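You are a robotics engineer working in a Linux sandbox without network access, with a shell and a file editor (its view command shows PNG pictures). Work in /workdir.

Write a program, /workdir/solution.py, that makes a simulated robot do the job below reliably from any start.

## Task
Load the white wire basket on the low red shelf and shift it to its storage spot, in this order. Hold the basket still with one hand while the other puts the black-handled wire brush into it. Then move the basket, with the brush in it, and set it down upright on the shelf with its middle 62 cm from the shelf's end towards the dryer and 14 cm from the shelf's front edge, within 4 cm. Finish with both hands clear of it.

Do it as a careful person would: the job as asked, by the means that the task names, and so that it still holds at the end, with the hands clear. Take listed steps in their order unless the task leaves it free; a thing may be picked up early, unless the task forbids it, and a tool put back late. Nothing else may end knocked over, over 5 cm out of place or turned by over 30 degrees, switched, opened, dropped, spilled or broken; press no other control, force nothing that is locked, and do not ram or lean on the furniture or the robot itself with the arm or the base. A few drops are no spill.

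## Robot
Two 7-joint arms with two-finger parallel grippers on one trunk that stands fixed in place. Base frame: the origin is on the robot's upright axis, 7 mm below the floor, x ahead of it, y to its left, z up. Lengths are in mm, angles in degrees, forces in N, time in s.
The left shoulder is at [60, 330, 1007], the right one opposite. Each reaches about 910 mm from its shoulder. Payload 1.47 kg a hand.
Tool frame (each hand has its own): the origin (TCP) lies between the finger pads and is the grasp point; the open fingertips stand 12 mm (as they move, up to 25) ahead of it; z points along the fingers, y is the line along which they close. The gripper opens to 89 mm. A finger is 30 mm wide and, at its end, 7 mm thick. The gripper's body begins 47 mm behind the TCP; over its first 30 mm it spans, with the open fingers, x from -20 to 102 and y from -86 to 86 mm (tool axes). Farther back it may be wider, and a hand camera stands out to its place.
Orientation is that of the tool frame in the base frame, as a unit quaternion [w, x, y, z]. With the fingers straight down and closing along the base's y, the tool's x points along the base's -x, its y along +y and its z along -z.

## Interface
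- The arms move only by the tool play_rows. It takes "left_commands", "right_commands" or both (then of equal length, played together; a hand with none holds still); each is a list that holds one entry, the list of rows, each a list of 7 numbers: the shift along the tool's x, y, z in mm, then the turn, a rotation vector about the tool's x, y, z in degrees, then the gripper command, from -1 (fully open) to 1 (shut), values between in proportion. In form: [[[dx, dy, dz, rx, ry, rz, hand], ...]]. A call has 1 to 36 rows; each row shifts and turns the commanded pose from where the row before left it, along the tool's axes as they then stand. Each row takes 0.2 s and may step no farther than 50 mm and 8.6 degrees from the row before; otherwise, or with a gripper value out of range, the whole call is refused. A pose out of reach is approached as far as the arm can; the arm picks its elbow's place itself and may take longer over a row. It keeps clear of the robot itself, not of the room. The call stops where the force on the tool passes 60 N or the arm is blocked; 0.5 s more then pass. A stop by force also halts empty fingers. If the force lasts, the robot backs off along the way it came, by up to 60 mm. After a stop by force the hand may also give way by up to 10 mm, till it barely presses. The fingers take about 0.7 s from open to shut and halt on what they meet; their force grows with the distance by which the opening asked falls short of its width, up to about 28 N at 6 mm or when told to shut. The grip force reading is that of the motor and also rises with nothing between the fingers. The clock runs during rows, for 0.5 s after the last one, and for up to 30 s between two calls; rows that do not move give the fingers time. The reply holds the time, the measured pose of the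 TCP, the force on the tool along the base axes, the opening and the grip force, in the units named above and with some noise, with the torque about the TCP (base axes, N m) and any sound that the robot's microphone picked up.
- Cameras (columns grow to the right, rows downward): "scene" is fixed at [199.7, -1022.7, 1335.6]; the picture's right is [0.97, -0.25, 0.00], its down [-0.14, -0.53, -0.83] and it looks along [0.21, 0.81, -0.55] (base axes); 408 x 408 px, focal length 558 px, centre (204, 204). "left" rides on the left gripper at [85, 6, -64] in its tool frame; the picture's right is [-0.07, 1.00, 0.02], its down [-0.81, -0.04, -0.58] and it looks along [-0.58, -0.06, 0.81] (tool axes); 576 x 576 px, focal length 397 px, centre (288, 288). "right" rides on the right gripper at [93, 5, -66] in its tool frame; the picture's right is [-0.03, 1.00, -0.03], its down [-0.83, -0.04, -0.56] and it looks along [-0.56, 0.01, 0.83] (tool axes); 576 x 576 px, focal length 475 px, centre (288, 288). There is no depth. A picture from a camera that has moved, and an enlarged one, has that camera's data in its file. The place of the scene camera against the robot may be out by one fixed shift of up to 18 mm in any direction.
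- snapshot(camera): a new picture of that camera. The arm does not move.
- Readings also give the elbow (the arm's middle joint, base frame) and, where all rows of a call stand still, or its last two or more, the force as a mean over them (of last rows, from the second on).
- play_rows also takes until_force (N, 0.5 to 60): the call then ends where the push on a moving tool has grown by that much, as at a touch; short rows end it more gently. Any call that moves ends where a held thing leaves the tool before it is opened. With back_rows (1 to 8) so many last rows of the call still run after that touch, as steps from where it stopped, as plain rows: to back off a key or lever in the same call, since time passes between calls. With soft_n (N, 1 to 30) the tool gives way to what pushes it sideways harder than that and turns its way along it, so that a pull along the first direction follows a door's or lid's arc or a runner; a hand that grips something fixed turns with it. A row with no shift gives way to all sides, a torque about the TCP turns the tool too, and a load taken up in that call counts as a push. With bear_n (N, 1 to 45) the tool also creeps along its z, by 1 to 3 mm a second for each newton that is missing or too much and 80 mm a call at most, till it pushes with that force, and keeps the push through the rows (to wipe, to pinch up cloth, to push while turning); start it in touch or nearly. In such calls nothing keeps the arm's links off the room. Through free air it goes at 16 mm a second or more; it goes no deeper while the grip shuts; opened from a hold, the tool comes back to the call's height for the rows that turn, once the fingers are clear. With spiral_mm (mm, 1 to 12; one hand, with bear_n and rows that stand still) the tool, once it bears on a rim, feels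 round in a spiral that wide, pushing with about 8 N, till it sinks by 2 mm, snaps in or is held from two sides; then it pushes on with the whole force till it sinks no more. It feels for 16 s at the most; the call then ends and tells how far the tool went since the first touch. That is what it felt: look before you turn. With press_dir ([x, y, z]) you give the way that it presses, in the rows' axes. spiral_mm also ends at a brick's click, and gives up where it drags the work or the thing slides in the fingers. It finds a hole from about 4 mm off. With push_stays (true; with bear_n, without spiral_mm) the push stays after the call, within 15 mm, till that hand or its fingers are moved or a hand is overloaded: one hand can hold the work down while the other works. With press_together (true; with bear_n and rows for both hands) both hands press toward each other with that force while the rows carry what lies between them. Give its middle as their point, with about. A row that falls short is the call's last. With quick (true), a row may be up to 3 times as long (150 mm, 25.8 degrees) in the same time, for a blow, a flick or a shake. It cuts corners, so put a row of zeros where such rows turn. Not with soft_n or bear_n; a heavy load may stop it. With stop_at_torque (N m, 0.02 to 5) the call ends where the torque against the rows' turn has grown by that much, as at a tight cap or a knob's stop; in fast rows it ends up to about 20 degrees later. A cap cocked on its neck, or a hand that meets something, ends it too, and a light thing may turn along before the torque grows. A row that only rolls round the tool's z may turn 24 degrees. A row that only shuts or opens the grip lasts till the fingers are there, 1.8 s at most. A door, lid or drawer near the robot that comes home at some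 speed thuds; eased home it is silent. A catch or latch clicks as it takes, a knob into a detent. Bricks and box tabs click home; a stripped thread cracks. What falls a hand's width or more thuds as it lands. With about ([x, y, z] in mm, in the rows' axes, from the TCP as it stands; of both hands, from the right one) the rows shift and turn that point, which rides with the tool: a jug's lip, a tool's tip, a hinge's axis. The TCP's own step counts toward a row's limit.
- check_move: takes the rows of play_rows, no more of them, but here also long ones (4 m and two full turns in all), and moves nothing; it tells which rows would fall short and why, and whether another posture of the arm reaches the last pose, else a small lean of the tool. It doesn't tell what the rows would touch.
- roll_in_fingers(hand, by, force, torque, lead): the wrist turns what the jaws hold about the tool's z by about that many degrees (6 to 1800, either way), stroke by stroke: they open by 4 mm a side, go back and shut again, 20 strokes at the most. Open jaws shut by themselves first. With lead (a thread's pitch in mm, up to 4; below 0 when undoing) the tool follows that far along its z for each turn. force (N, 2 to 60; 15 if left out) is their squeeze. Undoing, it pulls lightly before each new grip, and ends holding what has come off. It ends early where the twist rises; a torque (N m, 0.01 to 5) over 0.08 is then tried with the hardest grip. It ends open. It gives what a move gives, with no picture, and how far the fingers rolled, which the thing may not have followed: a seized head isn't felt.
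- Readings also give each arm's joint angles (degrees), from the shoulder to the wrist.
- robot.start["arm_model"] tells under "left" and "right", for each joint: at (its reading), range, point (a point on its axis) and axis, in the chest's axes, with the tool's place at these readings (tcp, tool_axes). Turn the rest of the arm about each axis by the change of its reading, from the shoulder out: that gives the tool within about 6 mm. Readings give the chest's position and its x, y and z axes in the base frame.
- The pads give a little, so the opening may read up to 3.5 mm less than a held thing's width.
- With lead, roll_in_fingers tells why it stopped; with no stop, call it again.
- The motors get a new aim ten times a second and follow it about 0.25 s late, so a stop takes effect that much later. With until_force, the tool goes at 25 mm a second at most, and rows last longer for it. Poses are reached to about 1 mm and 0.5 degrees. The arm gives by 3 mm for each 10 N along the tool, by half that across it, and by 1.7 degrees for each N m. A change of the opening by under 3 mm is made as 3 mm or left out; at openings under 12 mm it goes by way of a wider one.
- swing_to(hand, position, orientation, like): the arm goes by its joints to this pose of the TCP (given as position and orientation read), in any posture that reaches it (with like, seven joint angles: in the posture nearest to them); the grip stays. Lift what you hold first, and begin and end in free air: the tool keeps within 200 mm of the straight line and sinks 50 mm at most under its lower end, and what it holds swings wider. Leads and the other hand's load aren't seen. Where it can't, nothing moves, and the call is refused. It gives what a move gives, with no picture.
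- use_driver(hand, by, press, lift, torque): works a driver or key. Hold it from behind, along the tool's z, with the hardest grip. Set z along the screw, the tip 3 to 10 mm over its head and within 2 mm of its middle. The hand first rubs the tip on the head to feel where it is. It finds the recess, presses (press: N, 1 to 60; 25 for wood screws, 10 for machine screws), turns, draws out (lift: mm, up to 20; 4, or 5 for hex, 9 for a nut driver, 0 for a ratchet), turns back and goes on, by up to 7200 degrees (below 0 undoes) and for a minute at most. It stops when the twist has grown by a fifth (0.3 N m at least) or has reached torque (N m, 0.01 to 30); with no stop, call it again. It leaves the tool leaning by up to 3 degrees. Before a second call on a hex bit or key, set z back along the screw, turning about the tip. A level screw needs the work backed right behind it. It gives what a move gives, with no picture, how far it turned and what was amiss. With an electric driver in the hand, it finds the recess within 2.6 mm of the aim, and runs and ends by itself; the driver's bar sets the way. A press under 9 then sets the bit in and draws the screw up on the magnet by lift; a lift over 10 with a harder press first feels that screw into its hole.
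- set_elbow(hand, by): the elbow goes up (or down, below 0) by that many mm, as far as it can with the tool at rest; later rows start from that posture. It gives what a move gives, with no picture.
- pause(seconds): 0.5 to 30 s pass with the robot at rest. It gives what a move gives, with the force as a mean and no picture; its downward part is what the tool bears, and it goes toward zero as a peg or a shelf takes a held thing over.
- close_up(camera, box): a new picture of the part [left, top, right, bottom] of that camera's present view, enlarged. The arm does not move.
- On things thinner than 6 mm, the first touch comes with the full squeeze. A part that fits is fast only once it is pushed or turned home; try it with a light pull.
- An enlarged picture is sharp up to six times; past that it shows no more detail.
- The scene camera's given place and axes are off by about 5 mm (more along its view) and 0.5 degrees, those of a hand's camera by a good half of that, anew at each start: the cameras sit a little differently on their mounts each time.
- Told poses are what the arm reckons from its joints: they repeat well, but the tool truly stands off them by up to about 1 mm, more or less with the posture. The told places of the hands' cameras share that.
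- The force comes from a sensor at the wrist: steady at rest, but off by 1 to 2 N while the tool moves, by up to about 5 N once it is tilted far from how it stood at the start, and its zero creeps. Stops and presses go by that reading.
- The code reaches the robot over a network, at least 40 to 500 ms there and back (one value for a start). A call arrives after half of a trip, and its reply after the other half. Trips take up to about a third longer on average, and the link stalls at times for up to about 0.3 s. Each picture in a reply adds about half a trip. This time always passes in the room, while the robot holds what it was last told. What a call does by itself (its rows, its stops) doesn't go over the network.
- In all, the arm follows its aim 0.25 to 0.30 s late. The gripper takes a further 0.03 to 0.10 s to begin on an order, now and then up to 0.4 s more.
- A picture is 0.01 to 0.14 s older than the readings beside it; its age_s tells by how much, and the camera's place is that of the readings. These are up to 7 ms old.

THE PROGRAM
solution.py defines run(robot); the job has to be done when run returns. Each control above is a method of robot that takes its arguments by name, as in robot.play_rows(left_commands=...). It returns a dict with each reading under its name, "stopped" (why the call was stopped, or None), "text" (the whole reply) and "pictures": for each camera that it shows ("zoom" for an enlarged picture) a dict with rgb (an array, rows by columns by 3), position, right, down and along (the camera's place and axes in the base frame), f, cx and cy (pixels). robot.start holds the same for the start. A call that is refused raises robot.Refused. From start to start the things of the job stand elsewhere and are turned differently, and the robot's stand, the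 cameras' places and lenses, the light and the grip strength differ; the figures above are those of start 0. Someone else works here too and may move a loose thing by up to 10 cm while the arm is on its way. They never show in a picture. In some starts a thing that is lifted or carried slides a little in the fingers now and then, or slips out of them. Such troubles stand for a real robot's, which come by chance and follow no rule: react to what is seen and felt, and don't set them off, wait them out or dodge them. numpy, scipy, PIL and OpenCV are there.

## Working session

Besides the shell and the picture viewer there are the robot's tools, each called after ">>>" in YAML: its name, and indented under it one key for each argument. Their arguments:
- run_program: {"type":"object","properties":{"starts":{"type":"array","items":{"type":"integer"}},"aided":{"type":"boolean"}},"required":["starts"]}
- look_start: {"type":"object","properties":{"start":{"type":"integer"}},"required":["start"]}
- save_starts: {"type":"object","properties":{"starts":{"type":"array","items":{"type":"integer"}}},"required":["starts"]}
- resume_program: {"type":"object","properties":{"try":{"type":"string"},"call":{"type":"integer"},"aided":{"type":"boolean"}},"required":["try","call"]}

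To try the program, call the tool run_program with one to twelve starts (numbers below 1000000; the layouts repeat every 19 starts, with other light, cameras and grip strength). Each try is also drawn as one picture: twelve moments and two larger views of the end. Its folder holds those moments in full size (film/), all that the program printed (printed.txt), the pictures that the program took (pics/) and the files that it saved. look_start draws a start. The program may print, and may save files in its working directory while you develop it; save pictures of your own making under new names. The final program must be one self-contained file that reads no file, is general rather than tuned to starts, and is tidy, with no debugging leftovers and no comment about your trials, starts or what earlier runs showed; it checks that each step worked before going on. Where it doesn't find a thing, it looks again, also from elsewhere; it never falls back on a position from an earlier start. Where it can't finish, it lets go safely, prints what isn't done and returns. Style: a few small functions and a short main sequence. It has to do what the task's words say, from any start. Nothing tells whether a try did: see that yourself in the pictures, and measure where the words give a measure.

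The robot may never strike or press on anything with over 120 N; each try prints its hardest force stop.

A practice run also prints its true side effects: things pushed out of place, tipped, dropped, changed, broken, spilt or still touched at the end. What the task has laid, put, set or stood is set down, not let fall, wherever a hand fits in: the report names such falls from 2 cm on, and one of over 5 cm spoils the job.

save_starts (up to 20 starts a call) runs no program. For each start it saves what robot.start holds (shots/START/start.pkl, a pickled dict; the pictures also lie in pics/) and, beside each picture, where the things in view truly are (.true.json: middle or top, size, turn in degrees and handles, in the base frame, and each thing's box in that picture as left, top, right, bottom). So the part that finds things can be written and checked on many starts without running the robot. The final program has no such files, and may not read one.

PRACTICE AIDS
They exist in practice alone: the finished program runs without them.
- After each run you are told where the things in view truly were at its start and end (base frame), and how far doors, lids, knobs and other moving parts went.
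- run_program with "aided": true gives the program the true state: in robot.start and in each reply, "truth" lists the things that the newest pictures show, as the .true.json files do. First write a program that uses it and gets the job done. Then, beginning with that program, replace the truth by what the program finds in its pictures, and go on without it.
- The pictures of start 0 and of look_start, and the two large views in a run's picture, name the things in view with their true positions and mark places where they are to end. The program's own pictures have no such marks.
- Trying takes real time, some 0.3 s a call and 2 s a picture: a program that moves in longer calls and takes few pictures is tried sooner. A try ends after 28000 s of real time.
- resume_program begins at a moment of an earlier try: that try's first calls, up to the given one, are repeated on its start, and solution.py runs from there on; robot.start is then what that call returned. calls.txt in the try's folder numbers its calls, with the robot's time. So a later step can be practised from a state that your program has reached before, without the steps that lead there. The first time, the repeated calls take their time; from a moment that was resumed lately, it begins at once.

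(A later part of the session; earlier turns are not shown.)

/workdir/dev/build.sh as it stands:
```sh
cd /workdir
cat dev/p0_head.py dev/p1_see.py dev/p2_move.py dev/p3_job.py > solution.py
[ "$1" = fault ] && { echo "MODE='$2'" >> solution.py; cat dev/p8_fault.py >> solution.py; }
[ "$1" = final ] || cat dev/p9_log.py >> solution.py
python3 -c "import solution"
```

```bash
cd /workdir && cat dev/p2_move.py
```

```text
# ---------------------------------------------------------------- moving

def tool_axes(poses):
    return Rotation.from_euler("ZXY", np.asarray(poses)[..., 3:] + [0, 180, 0], degrees=True)


def raised(pose, by):
    return pose + [0, 0, by, 0, 0, 0]


def at_height(pose, z):
    return raised(pose, z - pose[2])


def shifted(poses, by):
    """The poses, moved in level axes that turn with their yaws."""
    return np.c_[poses[:, :3] + Rotation.from_euler("z", poses[:, 3:4], degrees=True).apply(by), poses[:, 3:]]


def capped(vectors, length):
    return vectors * length / np.maximum(np.linalg.norm(vectors, axis=1, keepdims=True), length)


def jaw_command(gap):
    return 1 - 2 * gap / FULL_GAP


class Rig:
    """The robot, worked by poses in the base frame."""

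    def __init__(self, robot):
        self.robot, self.reading = robot, robot.start
        self.gap = dict.fromkeys(SIDE, FULL_GAP)
        # The last joint tells which way round a wrist is wound.
        self.yaw = {hand: arm["at"][6] * arm["axis"][6][2] for hand, arm in robot.start["arm_model"].items()}

    def pose(self, hand):
        w, x, y, z = self.reading[hand + "_orientation"]
        upright = Rotation.from_quat([x, y, z, w]) * tool_axes(np.zeros(6))
        yaw, roll, pitch = upright.as_euler("ZXY", degrees=True)
        return np.r_[self.reading[hand + "_position"], self.yaw[hand] + wrap(yaw - self.yaw[hand]), roll, -pitch]

    def opening(self, hand):
        return self.reading[hand + "_finger_gap"]

    def force(self, hand):
        return np.linalg.norm(self.reading[hand + "_ft_force"])

    def holds(self, hand):
        return self.gap[hand] == 0 and self.opening(hand) > 2

    def look(self, hand):
        pose, half = self.pose(hand), self.opening(hand) / 2
        fingers = [grid([-19, 19], [s * (half - 4), s * (half + 22)], [-45, 28 if half < 35 else 18]) for s in (1, -1)]
        picture = self.robot.snapshot(camera=hand)["pictures"][hand]
        return View(picture, [pose[:3] + tool_axes(pose).apply(box.reshape(-1, 3)) for box in fingers])

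    def joints(self, hand):
        """The places of the shoulder, the elbow and the wrist at the start."""
        return np.array(self.robot.start["arm_model"][hand]["point"])[[1, 3, 5]] + self.robot.start["chest position"]

    def spare_reach(self, hand, poses):
        """By how much the arm could still stretch at these poses."""
        arm, (shoulder, elbow, wrist) = self.robot.start["arm_model"][hand], self.joints(hand)
        to_wrist = np.array(arm["tool_axes"]) @ np.subtract(arm["point"][5], arm["tcp"])
        to_shoulder = tool_axes(poses).inv().apply(shoulder - poses[:, :3])
        needed = np.hypot(np.hypot(*to_shoulder.T[:2]) - np.hypot(*to_wrist[:2]), to_shoulder[:, 2] - to_wrist[2])
        return np.linalg.norm(elbow - shoulder) + np.linalg.norm(wrist - elbow) - needed

    def bearing(self, hand, poses):
        """The yaws at which the wrist is not twisted at these places."""
        x, y, _ = (poses[:, :3] - self.joints(hand)[0]).T
        return np.degrees(np.arctan2(y, x))

    def rows(self, hand, path):
        axes = tool_axes(path)
        shifts = axes[:-1].inv().apply(np.diff(path[:, :3], axis=0))
        turns = (axes[:-1].inv() * axes[1:]).as_rotvec(degrees=True)
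        return np.c_[capped(shifts, 49), capped(turns, 8.5), np.full(len(turns), jaw_command(self.gap[hand]))].tolist()

    def play(self, paths, **options):
        """Go through up to 37 poses with each hand that moves. True if the hands got to the last."""
        commands = {hand + "_commands": [self.rows(hand, path)] for hand, path in paths.items()}
        self.reading = self.robot.play_rows(**commands, **options)
        for hand, path in paths.items():
            self.yaw[hand] = path[:, 3].mean()
            self.yaw[hand] = self.pose(hand)[3]
        misses = [self.pose(hand) - path[-1] for hand, path in paths.items()]
        return not self.reading["stopped"] and np.abs(misses).max() < 6

    def follow(self, paths, **options):
        """Go through any number of poses. Where the arms fall short, raise the elbows and go on once more."""
        done, retried = 0, False
        while done < max(map(len, paths.values())) - 1:
            parts = {hand: np.r_[[self.pose(hand)], path[done + 1:done + 37]] for hand, path in paths.items()}
            if self.play(parts, **options):
                done += 36
            elif retried or self.reading["stopped"] or max(map(self.force, paths)) > 10:
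                return False
            else:
                self.raise_elbows(SIDE)
                misses = sum(np.abs(part[:-1] - self.pose(hand)).sum(1) for hand, part in parts.items())
                done, retried = done + np.argmin(misses), True
        return True

    def move(self, goals, step=35.0, **options):
        """Go straight to a pose with each hand named, by at most step in a row."""
        ways = [goal - self.pose(hand) for hand, goal in goals.items()]
        count = 2 + int(max(max(np.linalg.norm(way[:3]) / step, np.abs(way[3:]).sum() / 8) for way in ways))
        return self.follow({hand: np.linspace(self.pose(hand), goal, count) for hand, goal in goals.items()}, **options)

    def raise_elbows(self, hands):
        """An elbow that has sunk to one side gets in the other arm's way."""
        for hand in hands:
            for _ in range(TRIES):
                before = self.reading[hand + "_elbow"]
                self.reading = self.robot.set_elbow(hand=hand, by=400)
                if np.linalg.norm(np.subtract(self.reading[hand + "_elbow"], before)) < 20:
                    break

    def unwind(self):
        """Reset arms whose joints have wound far round. A wrist swings out as it does so, hence backs off first."""
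        for hand in SIDE:
            shoulder, wrist = np.abs(self.reading[hand + "_joint angles"])[[2, 4]] > 100
            pose = shifted(self.pose(hand)[None], [-80 * wrist, 0, 0])[0]
            if (shoulder or wrist) and self.move({hand: pose}):
                with suppress(self.robot.Refused):
                    self.reading = self.robot.swing_to(hand=hand, position=pose[:3].tolist(), like=EASY_POSTURE,
                                                       orientation=np.roll(tool_axes(pose).as_quat(), 1).tolist())

    def lift(self, hands, by, step=20.0):
        return self.move({hand: raised(self.pose(hand), by) for hand in hands}, step)

    def rise_to(self, hands, z):
        goals = {hand: at_height(self.pose(hand), z) for hand in hands if self.pose(hand)[2] < z - 5}
        return not goals or self.move(goals, 25.0)

    def feel_to(self, hand, goal, force=8.0):
        """Go slowly to a pose, stopping at any touch. True if nothing was in the way."""
        return self.move({hand: goal}, 8.0, until_force=force)

    def touch_down(self, hands, most, force):
        """Sink slowly till something is felt. True if it was."""
        self.move({hand: raised(self.pose(hand), -most) for hand in hands}, 2.0, until_force=force)
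        return bool(self.reading["stopped"])

    def jaws(self, hands, gap):
        self.gap.update(dict.fromkeys(hands, gap))
        row = [0.0] * 6 + [jaw_command(gap)]
        self.reading = self.robot.play_rows(**{hand + "_commands": [[row]] for hand in hands})


# ---------------------------------------------------------------- planning

# The half open hand as balls (x, y, z, radius; tool axes): fingers, knuckles, body, wrist, camera.
HAND_BALLS = np.array(
    [(x, y, z, 8) for x, y, z in product((-8, 8), (-29, 29), (15, -5, -25))]
    + [(x, y, -50, 12) for x, y in product((-6, 6), (-62, 62))]
    + [(0, y, z, 38) for y, z in product((-18, 18), (-78, -110, -142))]
    + [(0, 0, z, 48) for z in (-185, -225, -265)]
    + [(-36, 0, -105, 26), (0, -45, -165, 14), (60, 0, -92, 15), (90, 3, -66, 25)], float)
LOOK_HEIGHT, TRAVEL_HEIGHT, OVER_RIM = 480.0, 360.0, 120.0
LOW_LIFT, PROP_LIFT, CARRY_LIFT = 15.0, 17.0, 30.0
POOR_MERIT = -3.0


@dataclass
class Scene:
    shelf: Shelf
    basket: Basket
    clutter: np.ndarray

    def height(self, above_shelf):
        return self.shelf.origin[2] + above_shelf

    def over_rim(self, pose):
        return at_height(pose, self.height(self.basket.size[2] + OVER_RIM))

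    def from_end(self, thing):
        return -self.shelf.to_local(thing.origin)[1]

    def spot(self):
        return Frame(self.shelf.to_base([SPOT_FROM_FRONT, -SPOT_FROM_END, 0]), self.shelf.yaw)

    def contains(self, brush):
        ends = self.basket.to_local(brush.to_base([[s * brush.length / 2, 0, 0] for s in (1, -1)]))
        return bool(np.all(np.abs(ends[:, :2]) < self.basket.size[:2] / 2 + 10))

    def held_by(self, hand):
        """The scene, with the space taken up in which this hand holds its end of the basket."""
        along = SIDE[hand] * (self.basket.size[1] / 2 + np.arange(-70, 71, 20))
        space = grid(np.arange(-140, 121, 20), along, np.arange(self.basket.size[2], 600, 20))
        return replace(self, clutter=np.r_[self.clutter, self.basket.to_base(space.reshape(-1, 3))])

    def basket_places(self, hand):
        """Places for the brush in this hand's half of the basket."""
        local = grid([-15, 0, 15], SIDE[hand] * np.arange(0, 61, 15), [BRUSH_THICK / 2], [70, 90, 110], [0], [0])
        return either_way(self.basket.pose(local.reshape(-1, 6)))

    def shelf_places(self):
        """Places for the brush on the shelf beside the basket."""
        along = -np.arange(self.from_end(self.basket) + self.basket.size[1] / 2 + 60, 1000, 20)
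        local = grid(np.arange(90, 151, 15), along, [BRUSH_THICK / 2], np.arange(0, 180, 15), [0], [0])
        return self.shelf.pose(local.reshape(-1, 6))

    def room_around(self, poses, balls):
        """For each pose, the least gap from the balls to the wall, its pipe, the basket and the other things."""
        wires = wire_points(self.basket.size)[0]
        sides = [wires[wires[:, 2] == self.basket.size[2]] * [1, 1, k] for k in np.arange(0.08, 1, 0.08)]
        obstacles = cKDTree(np.r_[self.basket.to_base(np.concatenate([wires] + sides)), self.clutter])
        centres = poses[:, None, :3] + np.einsum("nij,kj->nki", tool_axes(poses).as_matrix(), balls[:, :3])
        local = self.shelf.to_local(centres)
        to_wall = self.shelf.depth - local[..., 0]
        to_pipe = np.hypot(to_wall - 10, np.maximum(np.abs(local[..., 2] - PIPE_HEIGHT) - 10, 0)) - PIPE_RADIUS
        gaps = np.minimum(obstacles.query(centres, distance_upper_bound=120)[0], np.minimum(to_wall, to_pipe))
        return (gaps - balls[:, 3]).min(1)

    def room_for(self, poses, load):
        """The room for a hand. One with a load also has to keep back from the shelf's front edge."""
        if load is None:
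            return self.room_around(poses, HAND_BALLS)
        return np.minimum(self.room_around(poses, np.r_[HAND_BALLS, load]), self.shelf.to_local(poses[:, :3])[:, 0] - 45)


@dataclass
class Hold:
    """A hand on the brush: its pose in the brush's axes, the width gripped, and the brush as balls in the tool's axes."""
    hand: str
    grip: np.ndarray
    width: float
    load: np.ndarray


@dataclass
class Regrip:
    """Where the brush lies while one hand props it up by an end and the other takes its middle."""
    place: np.ndarray
    middle: Hold
    end: Hold
    merit: float


def either_way(places):
    return np.r_[places, places + [0, 0, 0, 180, 0, 0]]


def drawn_off(poses, by):
    """The poses, raised. A hand that leans far over to its camera's side also backs off that way."""
    return shifted(poses, [by * np.tan(np.radians(max(-poses[0, 5] - 15, 0))), 0, by])


def look_pose(shelf, from_end):
    return shelf.pose([shelf.depth - 150, -from_end, LOOK_HEIGHT, 0, 0, 25])


def merit(room, reach):
    """Grows with the room and the reach to spare, less and less as they become ample."""
    return -np.exp((8 - room) / 8) - np.exp((8 - reach) / 10)


def make_hold(hand, brush, along, turn, roll, pitch):
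    """A hold so far along the brush, with the fingertips down on what it lies on."""
    bristles = brush.side * BRISTLE_HEIGHT
    gripped = bristles * (along > brush.length * (0.5 - BRISTLE_SHARE))
    axes = tool_axes([0, 0, 0, turn, roll, pitch])
    tips = axes.apply(grid([-15, 15], [-32, 32], [22]).reshape(-1, 3))
    point = np.array([along, gripped / 2, -tips[:, 2].min() - BRUSH_THICK / 2])
    end = brush.length / 2 - 8
    outline = [(x, 0, 0) for x in np.linspace(-end, end, 7)] + [(end, bristles - 8 * brush.side, 0)]
    load = np.c_[axes.inv().apply(outline - point), np.full(len(outline), 12)]
    return Hold(hand, np.r_[point, turn, roll, pitch], BRUSH_THICK + abs(gripped), load)


def rate(rig, scene, hold, places, load=None):
    """The hand's poses for the brush at these places, and the merit of each."""
    poses = shifted(places, hold.grip[:3]) + hold.grip * [0, 0, 0, 1, 1, 1]
    bearing = rig.bearing(hold.hand, poses)
    twist = wrap(poses[:, 3] - bearing)
    poses[:, 3] = bearing + twist
    room = scene.room_for(np.concatenate([drawn_off(poses, 25 * k) for k in range(7)]), load).reshape(7, -1).min(0)
    return poses, merit(room, rig.spare_reach(hold.hand, poses)) - (twist / 220) ** 6


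def plan_lay(rig, scene, hold, places, start):
    """The best pose in which to lay the brush at one of these places, coming from a pose; and its merit."""
    poses, merits = rate(rig, scene, hold, places, hold.load)
    merits -= np.abs(poses[:, 3] - start[3]) / 600 + np.linalg.norm((poses - start)[:, :2], axis=1) / 2000
    return poses[np.argmax(merits)], merits.max()


def plan_pinch(rig, brush, choices):
    """The hold that suits both taking the brush and laying it down, or None. Each hand has a scene and places."""
    def worth(hold):
        scene, places = choices[hold.hand]
        (start,), (taking,) = rate(rig, scene, hold, brush.place())
        if taking < POOR_MERIT / 2:
            return -np.inf
        awkward = np.abs(hold.grip) @ [1, 0, 0, 0, 2, 1] / 100
        return taking + plan_lay(rig, scene, hold, places, start)[1] - awkward

    grips = list(product((-12, -35, -65, 50), (0, 180), range(-24, 25, 8), (-15, 0, 15, 30)))
    hold = max((make_hold(hand, brush, *grip) for hand in SIDE for grip in grips), key=worth)
    return hold if worth(hold) > 1.5 * POOR_MERIT else None


def plan_regrip(rig, scene, brush, places):
    """The best of these places for both hands on the brush, back to back and each on its own side."""
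    plans = []
    for hand, way in product(SIDE, (1, -1)):
        middle = make_hold(hand, brush, 6 * way - 13, 90 - 90 * way, 0, -15)
        end = make_hold(OTHER[hand], brush, -5 - 76 * way, 90 + 90 * way, 0, -27)
        poses, merits = rate(rig, scene, middle, places, middle.load)
        merits += rate(rig, scene, end, places)[1] - (wrap(poses[:, 3] - 90 * SIDE[hand]) / 70) ** 4
        best = np.argmax(merits)
        laying = plan_lay(rig, scene, middle, scene.basket_places(hand), poses[best])[1]
        plans.append(Regrip(places[best:best + 1], middle, end, merits[best] + laying - 0.6 * (hand == "left")))
    return max(plans, key=lambda plan: plan.merit)


def plan_path(rig, scene, hand, goal, load):
    """The way to a pose, bowed where that gives more room; and whether it is as clear as its ends."""
    start = at_height(rig.pose(hand), max(rig.pose(hand)[2], goal[2] - 5))
    distance, turn = np.linalg.norm((goal - start)[:3]), np.abs(goal - start)[3:].sum()

    def path(bow, count):
        return np.linspace(start, goal, count) + np.outer(np.sin(np.linspace(0, np.pi, count)), [*bow, 0, 0, 0, 0])

    def worth(bow):
        poses = path(bow, 20)
        return merit(scene.room_for(poses, load), rig.spare_reach(hand, poses)).mean() - np.hypot(*bow) / 3000

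    bows = np.linspace(-1, 1, 7) * min(distance / 2 + turn, 120)
    bow = max(product(bows, bows), key=worth)
    poses = path(bow, 2 + int(max((distance + np.pi * np.hypot(*bow)) / 32, turn / 8)))
    room = scene.room_for(poses, load)
    return poses, room.min() > min(room[0], room[-1], 15) - 3


def plan_end_grip(rig, scene, hand):
    """A pose that pinches rim and handle at this hand's end of the basket, leaning off the wall as needed."""
    _, length, height = scene.basket.size
    poses = scene.basket.pose([(0, SIDE[hand] * (length + HANDLE_OUT) / 2, 0, 0, 0, pitch) for pitch in range(15, 41, 5)])
    poses[:, 2] = scene.height(height + 2 * WIRE_RADIUS)
    scores = merit(scene.room_around(poses, HAND_BALLS[-1:]), rig.spare_reach(hand, poses)) - poses[:, 5] / 200
    return poses[np.argmax(scores)]
```

```bash
cd /workdir && cat dev/p1_see.py
```

```text
# ---------------------------------------------------------------- seeing

class View:
    """A picture with its camera, as maps of lightness and of the shelf's red."""

    def __init__(self, picture, fingers=()):
        self.position = np.array(picture["position"], float)
        self.axes = np.array([picture["right"], picture["down"], picture["along"]], float)
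        self.focal, self.centre = picture["f"], np.array([picture["cx"], picture["cy"]]) - 0.5
        logs = np.log(cv2.GaussianBlur(np.float32(picture["rgb"]), (0, 0), 1.0) + 6)
        redness = logs[..., 0] - logs[..., 1]
        typical = np.median(redness[redness >= min(0.6 * np.percentile(redness, 97), redness.max())])
        self.redness = redness / max(typical, 0.7)
        self.red = np.clip((self.redness - 0.3) / 0.4, 0, 1)
        self.light = logs[..., 1]
        # The shelf as if no thin wires lay over it, and what is dark and not next to anything light.
        self.bare = cv2.morphologyEx(self.red, cv2.MORPH_CLOSE, cv2.getStructuringElement(cv2.MORPH_ELLIPSE, (7, 7)))
        self.black = (1 - self.bare) * np.clip(9.5 - 2 * ndimage.maximum_filter(self.light, 5), 0, 1)
        self.clear = np.ones(redness.shape, np.float32)
        for corners in fingers:
            cv2.fillConvexPoly(self.clear, cv2.convexHull(np.int32(self.project(corners)[0])), 0)

    def project(self, points):
        local = (points - self.position) @ self.axes.T
        depth = np.maximum(local[..., 2], 1.0)
        return self.centre + self.focal * local[..., :2] / depth[..., None], depth

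    def sample(self, image, points):
        return pixel_values(image, self.project(points)[0])

    def sees(self, points):
        return pixel_values(self.clear, self.project(points)[0], "constant") > 0.99

    def hide(self, points):
        for column, row in np.int32(self.project(points)[0]).tolist():
            cv2.circle(self.clear, (column, row), 10, 0, -1)
        return self


def pixel_values(image, pixels, mode="nearest"):
    return ndimage.map_coordinates(image, [pixels[..., 1], pixels[..., 0]], order=1, mode=mode)


def shows_red(views, points):
    return np.array([view.sees(points) & (view.sample(view.red, points) > 0.6) for view in views])


def room_grid(z, cell):
    return grid(np.arange(-50, 950, cell), np.arange(-850, 850, cell), [z])[:, :, 0]


def rough_shelf_height(views):
    """The height at which the views agree best on the outline of what is red."""
    def agreement(z):
        points = room_grid(z, 5)
        edges = np.array([np.gradient(cv2.GaussianBlur(view.sample(view.red, points), (0, 0), 1.2))
                          * ndimage.minimum_filter(view.sees(points), 5) for view in views])
        return (edges.sum(0) ** 2).sum() / ((edges ** 2).sum() + 1)
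    heights = np.arange(300.0, 700.0, 7)
    scores = np.array([agreement(z) for z in heights])
    return heights[np.argmax(scores - ndimage.median_filter(scores, 17, mode="nearest"))] - WIRE_RADIUS


def find_shelf(views, z):
    """The largest red patch at that height, squared up by its sharpest edges; or None."""
    points = room_grid(z, 3)
    red = ndimage.binary_closing(shows_red(views, points).any(0), iterations=4)
    labels, count = ndimage.label(ndimage.binary_opening(red, iterations=5))
    if count == 0:
        return None
    top = points[labels == 1 + np.argmax(np.bincount(labels.ravel())[1:])]

    def crispness(yaw):
        counts = np.histogram(Frame(np.zeros(3), yaw).to_local(top)[:, 0], 3000, (-1500, 1500))[0]
        return np.ptp(ndimage.gaussian_filter1d(counts.astype(float), 3, order=1))

    frame = Frame(np.zeros(3), max(np.arange(-65, 65, 0.25), key=crispness))
    across, along, _ = frame.to_local(top).T
    (front, back), (begin, end) = extent(across), extent(along)
    if not 180 < back - front < 420 or end - begin < 400:
        return None
    return trim_end(views, Shelf(frame.to_base([front, end, z]), frame.yaw, back - front))


def extent(values):
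    """Where the values begin and end, strays left out."""
    counts, edges = np.histogram(values, 3000, (-1500, 1500))
    counts = ndimage.gaussian_filter1d(counts.astype(float), 3)
    full = np.flatnonzero(counts > 0.45 * np.percentile(counts[counts > 0.1], 75))
    return edges[full[0]], edges[full[-1] + 1]


def trim_end(views, shelf):
    """Put the shelf's end where the redness falls across its whole depth: what lies beyond may be reddish too."""
    along = np.arange(-150, 40, 2.0)
    points = shelf.to_base(grid(np.arange(10, shelf.depth - 10, 4), along, [0])[:, :, 0])
    fall = 0.0
    for view in views:
        redness = ndimage.grey_closing(view.sample(view.redness, points), (1, 16))
        slope = -ndimage.gaussian_filter1d(redness, 1.5, axis=1, order=1)
        fall = fall + (np.tanh(slope / 0.1) * view.sees(points)).sum(0)
    return replace(shelf, origin=shelf.to_base([0, along[np.argmax(fall)], 0])) if fall.max() > 8 else shelf


def basket_wires(size):
    """The basket's rim, foot ring and handles as pairs of end points."""
    x, y, z = size[0] / 2, size[1] / 2, size[2]
    a, b = x - CORNER_RADIUS, y - CORNER_RADIUS
    wires = []
    for s in (1, -1):
        for level in (0, z):
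            wires += [[(s * x, -b, level), (s * x, 0, level)], [(s * x, 0, level), (s * x, b, level)],
                      [(-a, s * y, level), (a, s * y, level)]]
        wires.append([(t * HANDLE_HALF, s * (y + HANDLE_OUT), z + HANDLE_OUT) for t in (1, -1)])
    return np.array(wires)


def wire_points(size, count=16):
    """Points on the basket's wires, and the wires' directions there."""
    wires = basket_wires(size)
    span = wires[:, 1] - wires[:, 0]
    points = wires[:, :1] + span[:, None] * ((np.arange(count) + 0.5) / count)[:, None]
    return points.reshape(-1, 3), np.repeat(span / np.linalg.norm(span, axis=1)[:, None], count, 0)


def top_grid(shelf, z, cell):
    """Points at a height z over the part of the shelf that the hands can reach."""
    xs, ys = np.arange(-120, shelf.depth + 40, cell), np.arange(-1100, 120, cell)
    return shelf.to_base(grid(xs, ys, [z - shelf.origin[2]])[:, :, 0])


def match(evidence, points, weights, yaw, cell):
    """For each cell, the weighted sum of the evidence under a turned pattern of points."""
    cells = np.round(Frame(np.zeros(3), yaw).to_base(points)[:, :2] / cell).astype(int)
    half = np.abs(cells).max(0)
    kernel = np.zeros(2 * half + 1, np.float32)
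    np.add.at(kernel, tuple((cells + half).T), weights)
    return cv2.filter2D(np.float32(evidence), -1, kernel, borderType=cv2.BORDER_CONSTANT)


def wire_evidence(view, points):
    lines = np.tanh(ndimage.white_tophat(view.sample(view.light, points), 10) / 0.8)
    return (cv2.GaussianBlur(lines, (0, 0), 0.9) - 0.3) * view.sees(points)


def search_basket(views, shelf, size, cell=3.0):
    """The place on the shelf where the basket's outline covers most thin light lines."""
    foot = top_grid(shelf, shelf.origin[2] + WIRE_RADIUS, cell)
    points = wire_points(size, 30)[0]
    layers = [(sum(wire_evidence(view, foot + [0, 0, z]) for view in views), points[points[:, 2] == z])
              for z in np.unique(points[:, 2])]
    yaws = np.arange(-60, 60, 1.5)
    scores = np.array([sum(match(evidence, layer, 1, yaw, cell) for evidence, layer in layers) for yaw in yaws])
    turn, row, column = np.unravel_index(scores.argmax(), scores.shape)
    return Basket(foot[row, column], shelf.yaw + yaws[turn], np.array(size))


def trace_wires(view, basket, span):
    """For the basket's points: if in view, if a wire lies within span of them, its normal and pixel."""
    points, ways = wire_points(basket.size)
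    pixels, depth = view.project(basket.to_base(points))
    tangents = view.project(basket.to_base(points + ways))[0] - pixels
    normals = tangents[:, ::-1] * [1, -1] / (np.linalg.norm(tangents, axis=1)[:, None] + 1e-9)
    scale = (view.focal / depth)[:, None]
    offsets = np.arange(-12, 12.1, 0.25) * scale

    def light(shift):
        return pixel_values(view.light, pixels[:, None] + (offsets + shift)[..., None] * normals[:, None])

    inner, outer = 0.4 * WIRE_RADIUS * scale, 1.2 * WIRE_RADIUS * scale + 1.0
    ridge = np.minimum(light(inner) - light(outer), light(-inner) - light(-outer))
    ridge = ndimage.gaussian_filter1d(np.maximum(ridge, 0), 3, axis=1)
    peaks = (ridge > 0.05) & (ridge == ndimage.maximum_filter1d(ridge, 21, axis=1))
    distance = np.where(peaks, np.abs(offsets / scale), np.inf)
    nearest = np.take_along_axis(offsets, distance.argmin(1)[:, None], 1)
    seen = view.sees(basket.to_base(points))
    return seen, seen & (distance.min(1) < span), normals, pixels + nearest * normals


def fit_basket(views, guess, size_leeway):
    """Lay the wire model on the pictures. Gives the basket and the share of it that was found."""
    def basket(x):
        return Basket(guess.origin + x[:3], guess.yaw + x[3], guess.size * (1 + size_leeway * x[4:]))

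    def misfit(x):
        points = basket(x).to_base(wire_points(basket(x).size)[0])
        errors = [((view.project(points)[0] - pixels) * normals).sum(1)[found]
                  for view, (_, found, normals, pixels) in zip(views, traces)]
        return np.concatenate(errors + [x[:4] / 20, x[4:]])

    x = np.zeros(7)
    for span in (10, 7, 5, 3, 3):
        traces = [trace_wires(view, basket(x), span) for view in views]
        x = optimize.least_squares(misfit, x, loss="cauchy", f_scale=span / 4).x
    seen, found = np.sum([trace_wires(view, basket(x), 1.5)[:2] for view in views], axis=(0, 2))
    return basket(x), found / max(seen, 60)


def find_basket(views, shelf, size=None):
    """The basket, or None. With no size given that is measured too, which takes two views."""
    sizes = [size] if size is not None else [np.multiply(BASKET_SIZE, k) for k in (0.95, 1.0, 1.05)]
    fits = [fit_basket(views, search_basket(views, shelf, s), 0.04 * (size is None)) for s in sizes]
    basket, share = max(fits, key=lambda fit: fit[1])
    return basket if share > 0.55 else None


def brush_pattern(length, side):
    """Points on the brush, with weights that add up to 1, and around it, adding up to -1."""
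    points = grid(np.arange(-130, 131, 2), np.arange(-60, 61, 2), [0])[:, :, 0]
    x, y = points[..., 0] / BRUSH_LENGTH, points[..., 1]
    bristles = (x > 0.5 - BRISTLE_SHARE) & (side * y > 0) & (side * y < BRUSH_THICK / 2 + BRISTLE_HEIGHT)
    body = (np.abs(x) < 0.5) & ((np.abs(y) < BRUSH_THICK / 2) | bristles)
    distance = ndimage.distance_transform_edt(~body)
    border = (distance > 1.5) & (distance < 12)
    weights = body / body.sum() - border / border.sum()
    return points[body | border] * [length / BRUSH_LENGTH, 1, 1], weights[body | border]


def brush_evidence(views, shelf, points):
    """1 where the views show black on the shelf, -1 where they show red, 0 where neither."""
    local, total, seen = shelf.to_local(points), 0.0, 0.0
    on_shelf = (local[..., 0] > 0) & (local[..., 0] < shelf.depth) & (local[..., 1] < 0)
    for view in views:
        red, black = view.sample(view.bare, points), view.sample(view.black, points)
        weight = view.sees(points) & on_shelf
        total, seen = total + weight * (black - red), seen + weight * (black + red)
    return total / np.maximum(seen, 1), np.minimum(seen, 1)


def fit_brush(views, shelf, guess, length_leeway):
    """Lay the brush's outline on the pictures. Gives the brush and how well it fits, up to 2."""
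    points, weights = brush_pattern(guess.length, guess.side)

    def brush(x):
        return replace(guess, origin=guess.to_base([x[0], x[1], 0]), yaw=guess.yaw + x[2],
                       length=guess.length * (1 + length_leeway * np.tanh(x[3] / 10)))

    def evidence(x):
        return brush_evidence(views, shelf, brush(x).to_base(points * [brush(x).length / guess.length, 1, 1]))

    x = optimize.minimize(lambda x: 2e-5 * (x @ x) - evidence(x)[0] @ weights, np.zeros(4), method="Nelder-Mead",
                          options=dict(initial_simplex=np.r_[np.zeros((1, 4)), 3 * np.eye(4)], xatol=0.2)).x
    values, seen = evidence(x)
    parts = [np.maximum(weights, 0), np.minimum(weights, 0)]
    return brush(x), sum(values @ part / max(abs(seen @ part), 0.8) for part in parts)


def find_brush(views, shelf, cell=2.0):
    """The brush, lying on the shelf or on the basket's floor, or None."""
    plane = top_grid(shelf, shelf.origin[2] + BRUSH_THICK / 2, cell)
    evidence = brush_evidence(views, shelf, plane)[0]
    fits = []
    for side in (-1, 0, 1):
        pattern, yaws = brush_pattern(BRUSH_LENGTH, side), np.arange(-180, 180, 4.0)
        scores = np.array([match(evidence, *pattern, yaw, cell) for yaw in yaws])
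        turn, row, column = np.unravel_index(scores.argmax(), scores.shape)
        guess = Brush(plane[row, column], shelf.yaw + yaws[turn], BRUSH_LENGTH, side)
        fits.append(fit_brush(views, shelf, guess, 0.1))
    brush, quality = max(fits, key=lambda fit: fit[1] + 0.1 * abs(fit[0].side))
    return brush if quality > 1.2 else None


def brush_is_gone(view, brush):
    """True if the shelf's red shows where the brush's stock should lie."""
    lines = brush.to_base(grid(np.arange(-75, 76, 5), [-6, 0, 6], [0])[:, :, 0])
    return bool(np.all(shows_red([view], lines)[0].sum(0) > 0.2 * view.sees(lines).sum(0)))


def find_clutter(views, shelf):
    """Points that fill the other things on the shelf: what hides the top in every view, and all below it."""
    points = shelf.to_base(grid(np.arange(0, shelf.depth, 8), np.arange(-1100, 0, 8), np.arange(300, 0, -15)))
    counted, hiding = 0, 0
    for view in views:
        rays = points - view.position
        behind = shelf.to_local(view.position + rays * (shelf.origin - view.position)[2] / rays[..., 2:])
        counts = view.sees(points) & (behind[..., 0] > 5) & (behind[..., 0] < shelf.depth - 15)
        lighter = view.sample(view.light, points) > np.median(view.light[view.red >= view.red.max()]) + 0.75
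        counted, hiding = counted + counts, hiding + (counts & lighter)
    solid = ndimage.binary_opening((hiding == counted) & (counted >= 2), np.ones((3, 3, 1)))
    return points[np.maximum.accumulate(solid, axis=2)]
```

```bash
cd /workdir && cat dev/p8_fault.py dev/p9_log.py dev/test_plan.py dev/odd.sh dev/ev.sh dev/lg.sh dev/err.py; ls runs | tail -30
```

```text
# ---- fault injection (development only)
_rng=np.random.default_rng()
_state=dict(looks=0,dropped=0)
_la=look_around
def look_around(rig,scene):
    b=_la(rig,scene); _state['looks']+=1
    def moved(t,lo,hi,turn,ok):
        while 1:
            a=_rng.uniform(0,6.28); d=_rng.uniform(15,100); n=replace(t,origin=t.origin+[d*np.cos(a),d*np.sin(a),0],yaw=t.yaw+_rng.uniform(-turn,turn))
            if lo<scene.shelf.to_local(n.origin)[0]<hi and ok(scene.from_end(n)): _LOG.append(f'FAULT None moved {type(t).__name__} {n.origin-t.origin} {n.yaw-t.yaw:.0f}'); return n
    if 'brush' in MODE and _state['looks'] in(1,3) and not scene.contains(b): b=moved(b,70,200,20,lambda u:scene.from_end(scene.basket)+300<u<840)
    if 'basket' in MODE and (_state['looks']==2 or scene.contains(b) and not _state.get('b')):
        _state['b']=scene.contains(b); scene.basket=moved(scene.basket,85,160,12,lambda u:200<u<440)
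    return b
_tr=travel
def travel(rig,scene,hand,goal,load=None):
    if 'drop' in MODE and load is not None and goal[2]>scene.height(200) and not _state['dropped']:
        _state['dropped']=1
        if not rig.rise_to([hand],goal[2]): return False
        p=plan_path(rig,scene,hand,goal,load)[0]
        y=scene.basket.to_local(p[:,:3])[:,1]; want=-180+_rng.uniform(-90,130); k=max(2,np.argmin(abs(y-want))+1)
        rig.follow({hand:p[:k]}); rig.jaws([hand],24); rig.jaws([hand],0); _LOG.append(f'FAULT None drop at {y[k-1]:.0f}'); return False
    return _tr(rig,scene,hand,goal,load)


# ---- development wrapper
import pickle as _pk, inspect as _in, traceback as _tb
np.set_printoptions(suppress=True,precision=1,linewidth=250)
_LOG=[];_PICS=[]
def _who(): return '<'.join([f.function for f in _in.stack(0)[2:8] if f.function not in('follow','play','move','<dictcomp>','call','w','<listcomp>','<genexpr>','run','<module>')][:2])
class _Proxy:
    def __init__(s,r): s.r=r; s.start=r.start; s.Refused=r.Refused; s.last=r.start; s.n=0
    def __getattr__(s,name):
        def call(**k):
            r=getattr(s.r,name)(**k); s.n+=1
            if name=='snapshot':
                c=k['camera']; _PICS.append(dict(r['pictures'][c],cam=c,tag=_who(),n=s.n,truth=r.get('truth'),state={a:b for a,b in s.last.items() if a not in('pictures','text','truth','arm_model')})); _LOG.append(f'{s.n} snap {c} #{len(_PICS)-1} {_who()}')
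            elif 'time' in r:
                s.last=r; o=f"{s.n} t{r['time']} {_who()}"
                for h in SIDE:
                    if h+'_commands' in k or k.get('hand')==h:
                        w,x,y,z=r[h+'_orientation']; e=(Rotation.from_quat([x,y,z,w])*tool_axes(np.zeros(6))).as_euler('ZXY',degrees=True)*[1,1,-1]
                        f=lambda v,d=0:' '.join(f'{a:.{d}f}' for a in v)
                        o+=f" |{h[0]} {f(r[h+'_position'])} a {f(e)} F {f(r[h+'_ft_force'],1)} g {r[h+'_finger_gap']} q[{f(r[h+'_joint angles'])}]"
                extra=' '.join([r.get('heard','')]+[l[:150] for l in r['text'].split('\n') if 'short' in l or 'clear of' in l]).strip()
                _LOG.append(o+(f" STOP {r['stopped'][11:62]}" if r['stopped'] else '')+(f' {extra}' if extra else ''))
            return r
        return call
def _spy(name):
    fn=globals()[name]
    def w(*a,**k):
        r=fn(*a,**k); t=r
        if name=='plan_regrip': t=(r.middle.hand,a[1].shelf.to_local(r.place[0,:3])[:2],r.place[0,3]+r.middle.grip[3],round(r.merit,2))
        if name=='plan_pinch' and r: t=(r.hand,r.grip)
        if name=='fit_brush': t=r[0].side,r[1]
        if name=='find_clutter': t=len(r),(-a[1].to_local(r)[:,1]).min() if len(r) else None
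        import re
        _LOG.append('    '+name+' '+re.sub(r'(\.\d\d)\d+',r'\1',str(t).replace('np.float64','').replace('array','').replace('origin=','')));return r
    globals()[name]=w
for _n in('find_shelf','fit_basket','fit_brush','find_brush','plan_regrip','plan_pinch','brush_is_gone','find_clutter'): _spy(_n)
_run=run
def run(robot):
    try: _run(_Proxy(robot))
    except Exception: _LOG.append(_tb.format_exc()); raise
    finally:
        open('log.txt','w').write('\n'.join(_LOG)+'\n'); _pk.dump(_PICS,open('pics.pkl','wb'))
import sys
exec(''.join(open(f'dev/{p}.py').read() for p in('p0_head','p1_see','p2_move','layouts')))
for s in range(19):
    rig,sc,Br=layout(s); S=sc.shelf; t0=time.time()
    b,h=(plan_regrip(rig,sc,Br,p) for p in(sc.shelf_places(),Br.place())); t1=time.time()
    P=rate(rig,sc,b.middle,b.place)[0]; Q=rate(rig,sc,b.end,b.place)[0]; L,lm=plan_lay(rig,sc,b.middle,sc.basket_places(b.middle.hand),P[0])
    o=f"{s:2d} {b.middle.hand[0]} {S.to_local(b.place[0,:3])[:2]} y{P[0,3]:.0f},{Q[0,3]:.0f} m{b.merit:.1f} here {max(h.merit,-99):.1f} lay rm{sc.room_for(L[None],b.middle.load)[0]:.0f} re{rig.spare_reach(b.middle.hand,L[None])[0]:.0f}"
    rm=lambda P:min(sc.room_for(drawn_off(P,z),None)[0] for z in range(0,300,10))
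    o+=f" mid {rm(P):.0f}/{rig.spare_reach(b.middle.hand,P)[0]:.0f} end {rm(Q):.0f}/{rig.spare_reach(b.end.hand,Q)[0]:.0f}"
    H=plan_pinch(rig,Br,dict.fromkeys(SIDE,(sc,either_way(b.place)))); t2=time.time()
    if H:
        st=rate(rig,sc,H,Br.place())[0][0]; g=plan_lay(rig,sc,H,either_way(b.place),st)[0]; rig.pose=lambda h:st
        p,c=plan_path(rig,sc,H.hand,raised(g,15),H.load)
        o+=f" | {H.hand[0]} {H.grip[[0,4,5]]} y{st[3]:.0f}>{g[3]:.0f} rm{sc.room_for(st[None],None)[0]:.0f} path {sc.room_for(p,H.load).min():.0f} {c}"
    print(o)
print(t1-t0,t2-t1,time.time()-t2)
for d in /workdir/runs/$1_start*; do r=$(basename $d); echo "== $r looks $(grep -c find_brush $d/log.txt)"; sh /workdir/dev/lg.sh $r 0 9999 | grep -E "None|gone True|left the tool|thud|short|clear of|limit|blocked|feel_to.*STOP|(travel|rise_to|lift|take_[a-z]*|carry_basket|lay_brush)<.*STOP|touch_down<let|touch_down<lay.* g [0-9]\.|Trace" | sed -E 's/ F [-0-9. ]+ g/ g/; s/<(advance_brush|put_in|take_firmly)//; s/hand out of reach, approached as far as the arm can: row [0-9]+//' | cut -c1-170; done
# key events of a run: ev.sh run from to
sh /workdir/dev/lg.sh $1 ${2:-0} ${3:-9999} | grep -E "plan_pinch|find_brush|gone True|left the tool|thud|short|clear of|limit|blocked|feel_to.*STOP|jaws<take_brush.* g (1|0|4[0-4])|touch_down<l|Trace" | sed -E 's/ F [-0-9. ]+ g/ g/; s/<(advance_brush|put_in|take_firmly)//' | cut -c1-${W:-150}
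# usage: lg.sh run from to
awk -v a=$2 -v b=$3 '/^[0-9]/{n=$1} n>=a&&n<=b' /workdir/runs/$1/log.txt | sed -E "$( [ -n "$Q" ] || echo 's/ q\[[^]]*\]//g;') s/[()]//g; s/  +/ /g; s/the force on the tool changed.*/force/; s/, size=[^]]*\]//" | cut -c1-220
import sys,numpy as np
# lines: start bx by sx sy yaw
for l in sys.stdin:
    s,bx,by,sx,sy,a=map(float,l.split()); a=np.radians(a); d=np.array([bx-sx,by-sy])
    v=d@[np.cos(a),np.sin(a)]; u=d@[-np.sin(a),np.cos(a)]-220
    print(f"{s:.0f}: across {v:+.0f} along {u:+.0f} = {np.hypot(u,v):.0f}",end='; ')
026_start23
026_start24
026_start26
026_start28
026_start29
026_start30
026_start31
026_start32
026_start35
026_start36
026_start37
027_start11
027_start14
027_start18
027_start2
027_start4
027_start8
028_start10
028_start16
028_start17
028_start7
029_start14
030_start17
030_start5
031_start17
032_start17
033_start17
034_start17
035_start20
036_start17
```

```bash
cd /workdir && python3 dev/test_plan.py 2>&1 | cut -c1-200; cat dev/layouts.py | head -30
```

```text
 0 r [  90. -734.] y-63,117 m-0.6 here -20.4 lay rm24 re81 mid 48/209 end 39/90 | r [-12.   0.   0.] y-101>-63 rm64 path 51 True
 1 r [  90. -717.] y-50,-230 m-0.8 here -99.0 lay rm24 re106 mid 56/181 end 49/54 | r [-12.   0.   0.] y159>130 rm42 path 27 True
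 2 r [  90. -760.] y-27,-207 m-1.5 here -31.6 lay rm24 re111 mid 36/129 end 36/22 | r [-12.   0.   0.] y134>153 rm43 path 19 True
 3 l [  90. -654.] y94,-86 m-1.0 here -5.5 lay rm26 re179 mid 45/48 end 42/134 | r [-12.   0.   0.] y-1>-86 rm81 path 16 True
 4 r [  90. -779.] y-85,95 m-0.8 here -8.7 lay rm26 re56 mid 23/184 end 36/34 | r [-12.   0.   0.] y170>95 rm68 path 40 True
 5 r [  90. -706.] y-82,98 m-0.6 here -99.0 lay rm26 re32 mid 70/224 end 50/62 | r [-12.   0.   0.] y-132>-82 rm28 path 27 True
 6 l [  90. -660.] y90,-90 m-1.2 here -99.0 lay rm25 re95 mid 31/27 end 36/150 | r [-65.   0.   0.] y-128>-90 rm23 path 7 True
 7 r [  90. -740.] y-81,99 m-0.6 here -1.4 lay rm24 re62 mid 37/228 end 28/60 | r [-12.   0.   0.] y105>99 rm71 path 20 True
 8 l [ 120. -612.] y78,-102 m-1.0 here -92.2 lay rm26 re184 mid 61/79 end 82/189 | l [-12.   0.   0.] y-172>-102 rm50 path 48 True
 9 r [  90. -745.] y-92,88 m-0.9 here -6.3 lay rm17 re24 mid 53/234 end 57/74 | r [-12.   0.   0.] y5>88 rm52 path 44 True
10 r [  90. -760.] y-81,99 m-0.6 here -0.9 lay rm24 re76 mid 28/238 end 43/53 | r [-12.   0.   0.] y91>99 rm72 path 36 True
11 r [  90. -690.] y-65,115 m-0.7 here -9.5 lay rm24 re65 mid 72/182 end 43/53 | r [-12.   0.   0.] y-102>-65 rm80 path 51 True
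12 r [  90. -763.] y-79,101 m-0.7 here -6.1 lay rm24 re102 mid 57/223 end 32/36 | r [50.  0.  0.] y13>101 rm55 path -20 True
13 r [  90. -732.] y-80,100 m-0.6 here -4.0 lay rm24 re51 mid 42/195 end 44/34 | r [-12.   0.   0.] y3>-80 rm82 path 14 True
14 r [  90. -544.] y-71,109 m-0.8 here -99.0 lay rm24 re132 mid 34/253 end 29/29 | r [-12.   0.   0.] y-74>-71 rm36 path 35 True
15 r [  90. -772.] y-92,88 m-0.8 here -99.0 lay rm24 re29 mid 35/232 end 43/62 | r [-12.   0.   0.] y180>88 rm38 path 35 True
16 l [  90. -662.] y81,-99 m-1.0 here -1.6 lay rm26 re190 mid 47/63 end 37/189 | r [-12.   0.   0.] y86>81 rm40 path 39 True
17 r [  90. -720.] y-62,118 m-0.7 here -0.8 lay rm24 re43 mid 42/163 end 39/70 | r [-12.   0.   0.] y-52>-62 rm62 path 51 True
18 r [  90. -740.] y-29,-209 m-1.4 here -90.4 lay rm24 re119 mid 36/135 end 30/25 | r [-12.   0.   0.] y-1>-29 rm61 path 35 True
2.3959357738494873 1.061838150024414 0.0877692699432373
import json,pickle,time
np.set_printoptions(suppress=True,precision=0,linewidth=200)
class R: pass
def layout(s):
    T={}
    for c in('scene','left','right'):
        for x in json.load(open(f'shots/{s}/pics/000_{c}.true.json'))['things']: T.setdefault(x['name'],x)
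    r=R(); r.start=pickle.load(open(f'shots/{s}/start.pkl','rb')); rig=Rig(r)
    sh=T['low red shelf']; S=Shelf(Frame(np.array(sh['top']),sh['yaw']).to_base([-140,840,0]),sh['yaw'],282)
    b=T['freezer basket']; B=Basket(np.array([*b['centre'][:2],sh['top'][2]+3.5]),S.yaw+wrap(b['yaw']-S.yaw,180),np.array(BASKET_SIZE))
    t=T['wire brush']; Br=Brush(Frame(np.array(t['centre']),t['yaw']).to_base([0,-12,0]),t['yaw'],190,1)
    cl=[]
    for n,rad,h,dflt in(('wood filler tube',30,290,[190,-915,0]),('enamel paint can',60,250,[50,-1005,0])):
        c=S.to_local(T[n]['centre'])*[1,1,0] if n in T else np.array(dflt)
        g=grid(np.arange(-rad,rad+1,10),np.arange(-rad,rad+1,10),np.arange(0,h,15)).reshape(-1,3)
        cl.append(S.to_base(c+g[np.hypot(*g.T[:2])<=rad]))
    return rig,Scene(S,B,np.concatenate(cl)),Br
```

```bash
cd /workdir && sed -i 's|awkward = np.abs(hold.grip) @ \[1, 0, 0, 0, 2, 1\] / 100|awkward = np.abs(hold.grip) @ [3, 0, 0, 0, 2, 1] / 100|' dev/p2_move.py && python3 dev/test_plan.py 2>&1 | cut -d'|' -f2 | cat -n; diff <(sed -n '/^def plan_pinch/,/^def plan_regrip/p' dev/solution_026.py) <(sed -n '/^def plan_pinch/,/^def plan_regrip/p' dev/p2_move.py); grep -h plan_pinch runs/026_start31/log.txt runs/025_start6/log.txt
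```

```text
     1	 r [-12.   0.   0.] y-101>-63 rm64 path 51 True
     2	 r [-12.   0.   0.] y159>130 rm42 path 27 True
     3	 r [-12.   0.   0.] y134>153 rm43 path 19 True
     4	 r [-12.   0.   0.] y-1>-86 rm81 path 16 True
     5	 r [-12.   0.   0.] y170>95 rm68 path 40 True
     6	 r [-12.   0.   0.] y-132>-82 rm28 path 27 True
     7	 r [-12. -24.  15.] y52>90 rm14 path 7 True
     8	 r [-12.   0.   0.] y105>99 rm71 path 20 True
     9	 l [-12.   0.   0.] y-172>-102 rm50 path 48 True
    10	 r [-12.   0.   0.] y5>88 rm52 path 44 True
    11	 r [-12.   0.   0.] y91>99 rm72 path 36 True
    12	 r [-12.   0.   0.] y-102>-65 rm80 path 51 True
    13	 r [-12.  16.   0.] y13>101 rm35 path 35 True
    14	 r [-12.   0.   0.] y3>-80 rm82 path 14 True
    15	 r [-12.   0.   0.] y-74>-71 rm36 path 35 True
    16	 r [-12.   0.   0.] y180>88 rm38 path 35 True
    17	 r [-12.   0.   0.] y86>81 rm40 path 39 True
    18	 r [-12.   0.   0.] y-52>-62 rm62 path 51 True
    19	 r [-12.   0.   0.] y-1>-29 rm61 path 35 True
    20	2.341648817062378 1.1229465007781982 0.08772397041320801
1,2c1,2
< def plan_pinch(rig, scene, brush, places):
<     """The hold that suits both taking the brush and laying it at one of its hand's places; or None."""
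---
> def plan_pinch(rig, brush, choices):
>     """The hold that suits both taking the brush and laying it down, or None. Each hand has a scene and places."""
3a4
>         scene, places = choices[hold.hand]
5c6
<         if taking < POOR_MERIT:
---
>         if taking < POOR_MERIT / 2:
7,8c8,9
<         awkward = np.abs(hold.grip) @ [1, 0, 0, 0, 2, 1] / 100
<         return taking + plan_lay(rig, scene, hold, places[hold.hand], start)[1] - awkward
---
>         awkward = np.abs(hold.grip) @ [3, 0, 0, 0, 2, 1] / 100
>         return taking + plan_lay(rig, scene, hold, places, start)[1] - awkward
10c11
<     grips = list(product((-12, -35), (0, 180), range(-24, 25, 8), (-15, 0, 15, 30)))
---
>     grips = list(product((-12, -35, -65, 50), (0, 180), range(-24, 25, 8), (-15, 0, 15, 30)))
    plan_pinch ('right', ([-12. ,   0. ,  12.5, 180. ,   0. ,   0. ]))
    plan_pinch ('right', ([-35. ,   0. ,  15.6, 180. ,   0. , -15. ]))
    plan_pinch ('left', ([-12. ,   0. ,  16.7, 180. ,   8. ,   0. ]))
```

```bash
cd /workdir && sh dev/build.sh fault drop
```

```text
(no output)
```

>>> run_program:
  starts: [7,10,16,17,12,6]
  aided: true

```text
start 7: the program ran to its end; ended at 157 s after 77 calls; force stops 0; side effects: rack scraper was dropped, not set down; wire brush was let fall 23 cm into its place; picture: runs/037_start7/film.png
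truly, at the start (base frame, mm): wire brush middle [457.0, -346.0, 469.0], turned -75.0 degrees; freezer basket middle [524.0, 120.0, 545.0], turned -6.0 degrees; low red shelf top [477.0, -398.0, 460.0], turned -6.0 degrees
truly, at the end (base frame, mm): wire brush middle [386.0, -81.0, 469.0], turned -5.0 degrees; freezer basket middle [525.0, 122.0, 545.0], turned -6.0 degrees; low red shelf top [477.0, -398.0, 460.0], turned -6.0 degrees; wood filler tube middle [549.0, -495.0, 613.0], turned -62.0 degrees; stir stick middle [382.0, -581.0, 600.0], turned -1.0 degrees; stir stick middle [378.0, -576.0, 591.0], turned -5.0 degrees; stir stick middle [375.0, -572.0, 584.0], turned -9.0 degrees; painters caulk tube middle [501.0, -616.0, 613.0], turned -94.0 degrees
truly, parts that move: caulking gun trigger turns from 0 (shut) to 20 (open) degrees: -0 at the start, -0 to -0 on the way, -0 at the end
Not done: no hand can get at the brush

start 10: the program ran to its end; ended at 167 s after 84 calls; force stops 0; side effects: rack scraper on the floor; picture: runs/037_start10/film.png
truly, at the start (base frame, mm): wire brush middle [455.0, -332.0, 471.0], turned -89.0 degrees; freezer basket middle [506.0, 118.0, 547.0], turned -6.0 degrees; low red shelf top [464.0, -400.0, 462.0], turned -6.0 degrees
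truly, at the end (base frame, mm): wire brush middle [-12.0, -457.0, 1.0], turned 17.0 degrees; freezer basket middle [506.0, 118.0, 547.0], turned -6.0 degrees; low red shelf top [464.0, -400.0, 462.0], turned -6.0 degrees
truly, parts that move: caulking gun trigger turns from 0 (shut) to 20 (open) degrees: -0 at the start, -0 to -0 on the way, -0 at the end
Not done: the brush was not found

start 16: the program ran to its end; ended at 252 s after 131 calls; force stops 0; side effects: none; picture: runs/037_start16/film.png
truly, at the start (base frame, mm): wire brush middle [586.0, -80.0, 489.0], turned -94.0 degrees; freezer basket middle [520.0, 275.0, 564.0], turned 27.0 degrees; low red shelf top [592.0, -258.0, 480.0], turned 6.0 degrees
truly, at the end (base frame, mm): wire brush middle [631.0, -17.0, 495.0], turned -90.0 degrees; freezer basket middle [571.0, -45.0, 564.0], turned 7.0 degrees; low red shelf top [592.0, -258.0, 480.0], turned 6.0 degrees
Done: the basket stands at its storage spot with the brush in it.

start 17: the program ran to its end; ended at 372 s after 176 calls; force stops 0; side effects: none; picture: runs/037_start17/film.png
truly, at the start (base frame, mm): wire brush middle [511.0, -246.0, 479.0], turned 128.0 degrees; freezer basket middle [553.0, 130.0, 555.0], turned -8.0 degrees; low red shelf top [550.0, -370.0, 470.0], turned -2.0 degrees; wood filler tube middle [546.0, -454.0, 616.0], turned -45.0 degrees; stir stick middle [471.0, -560.0, 610.0], turned 3.0 degrees; stir stick middle [466.0, -556.0, 601.0], turned -1.0 degrees; stir stick middle [462.0, -552.0, 595.0], turned -5.0 degrees
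truly, at the end (base frame, mm): wire brush middle [568.0, -182.0, 485.0], turned -73.0 degrees; freezer basket middle [557.0, -153.0, 555.0], turned -2.0 degrees; low red shelf top [550.0, -370.0, 470.0], turned -2.0 degrees; wood filler tube middle [546.0, -454.0, 616.0], turned -45.0 degrees
truly, parts that move: caulking gun trigger turns from 0 (shut) to 20 (open) degrees: -0 at the start, -0 to -0 on the way, -0 at the end
Done: the basket stands at its storage spot with the brush in it.

start 12: the program ran to its end; ended at 311 s after 169 calls; force stops 0; side effects: rack scraper was dropped, not set down; wire brush was let fall 26 cm into its place; picture: runs/037_start12/film.png
truly, at the start (base frame, mm): wire brush middle [445.0, -179.0, 489.0], turned -167.0 degrees; freezer basket middle [498.0, 103.0, 564.0], turned 170.0 degrees; low red shelf top [496.0, -415.0, 480.0], turned -4.0 degrees; wood filler tube middle [564.0, -534.0, 614.0], turned -60.0 degrees; painters caulk tube middle [549.0, -614.0, 614.0], turned -83.0 degrees
truly, at the end (base frame, mm): wire brush middle [523.0, -251.0, 495.0], turned -94.0 degrees; freezer basket middle [515.0, -198.0, 564.0], turned 176.0 degrees; low red shelf top [496.0, -415.0, 480.0], turned -4.0 degrees
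Done: the basket stands at its storage spot with the brush in it.

start 6: the program ran to its end; ended at 328 s after 159 calls; force stops 0; side effects: none; picture: runs/037_start6/film.png
truly, at the start (base frame, mm): wire brush middle [655.0, -206.0, 480.0], turned 52.0 degrees; freezer basket middle [612.0, 215.0, 555.0], turned 175.0 degrees; low red shelf top [595.0, -305.0, 471.0], turned 0.0 degrees; wood filler tube middle [652.0, -398.0, 614.0], turned -105.0 degrees
truly, at the end (base frame, mm): wire brush middle [597.0, -87.0, 498.0], turned 110.0 degrees; freezer basket middle [600.0, -87.0, 555.0], turned -179.0 degrees; low red shelf top [595.0, -305.0, 471.0], turned 0.0 degrees; wood filler tube middle [652.0, -398.0, 614.0], turned -105.0 degrees
truly, parts that move: caulking gun trigger turns from 0 (shut) to 20 (open) degrees: -0 at the start, -0 to -0 on the way, -0 at the end
Done: the basket stands at its storage spot with the brush in it.
```

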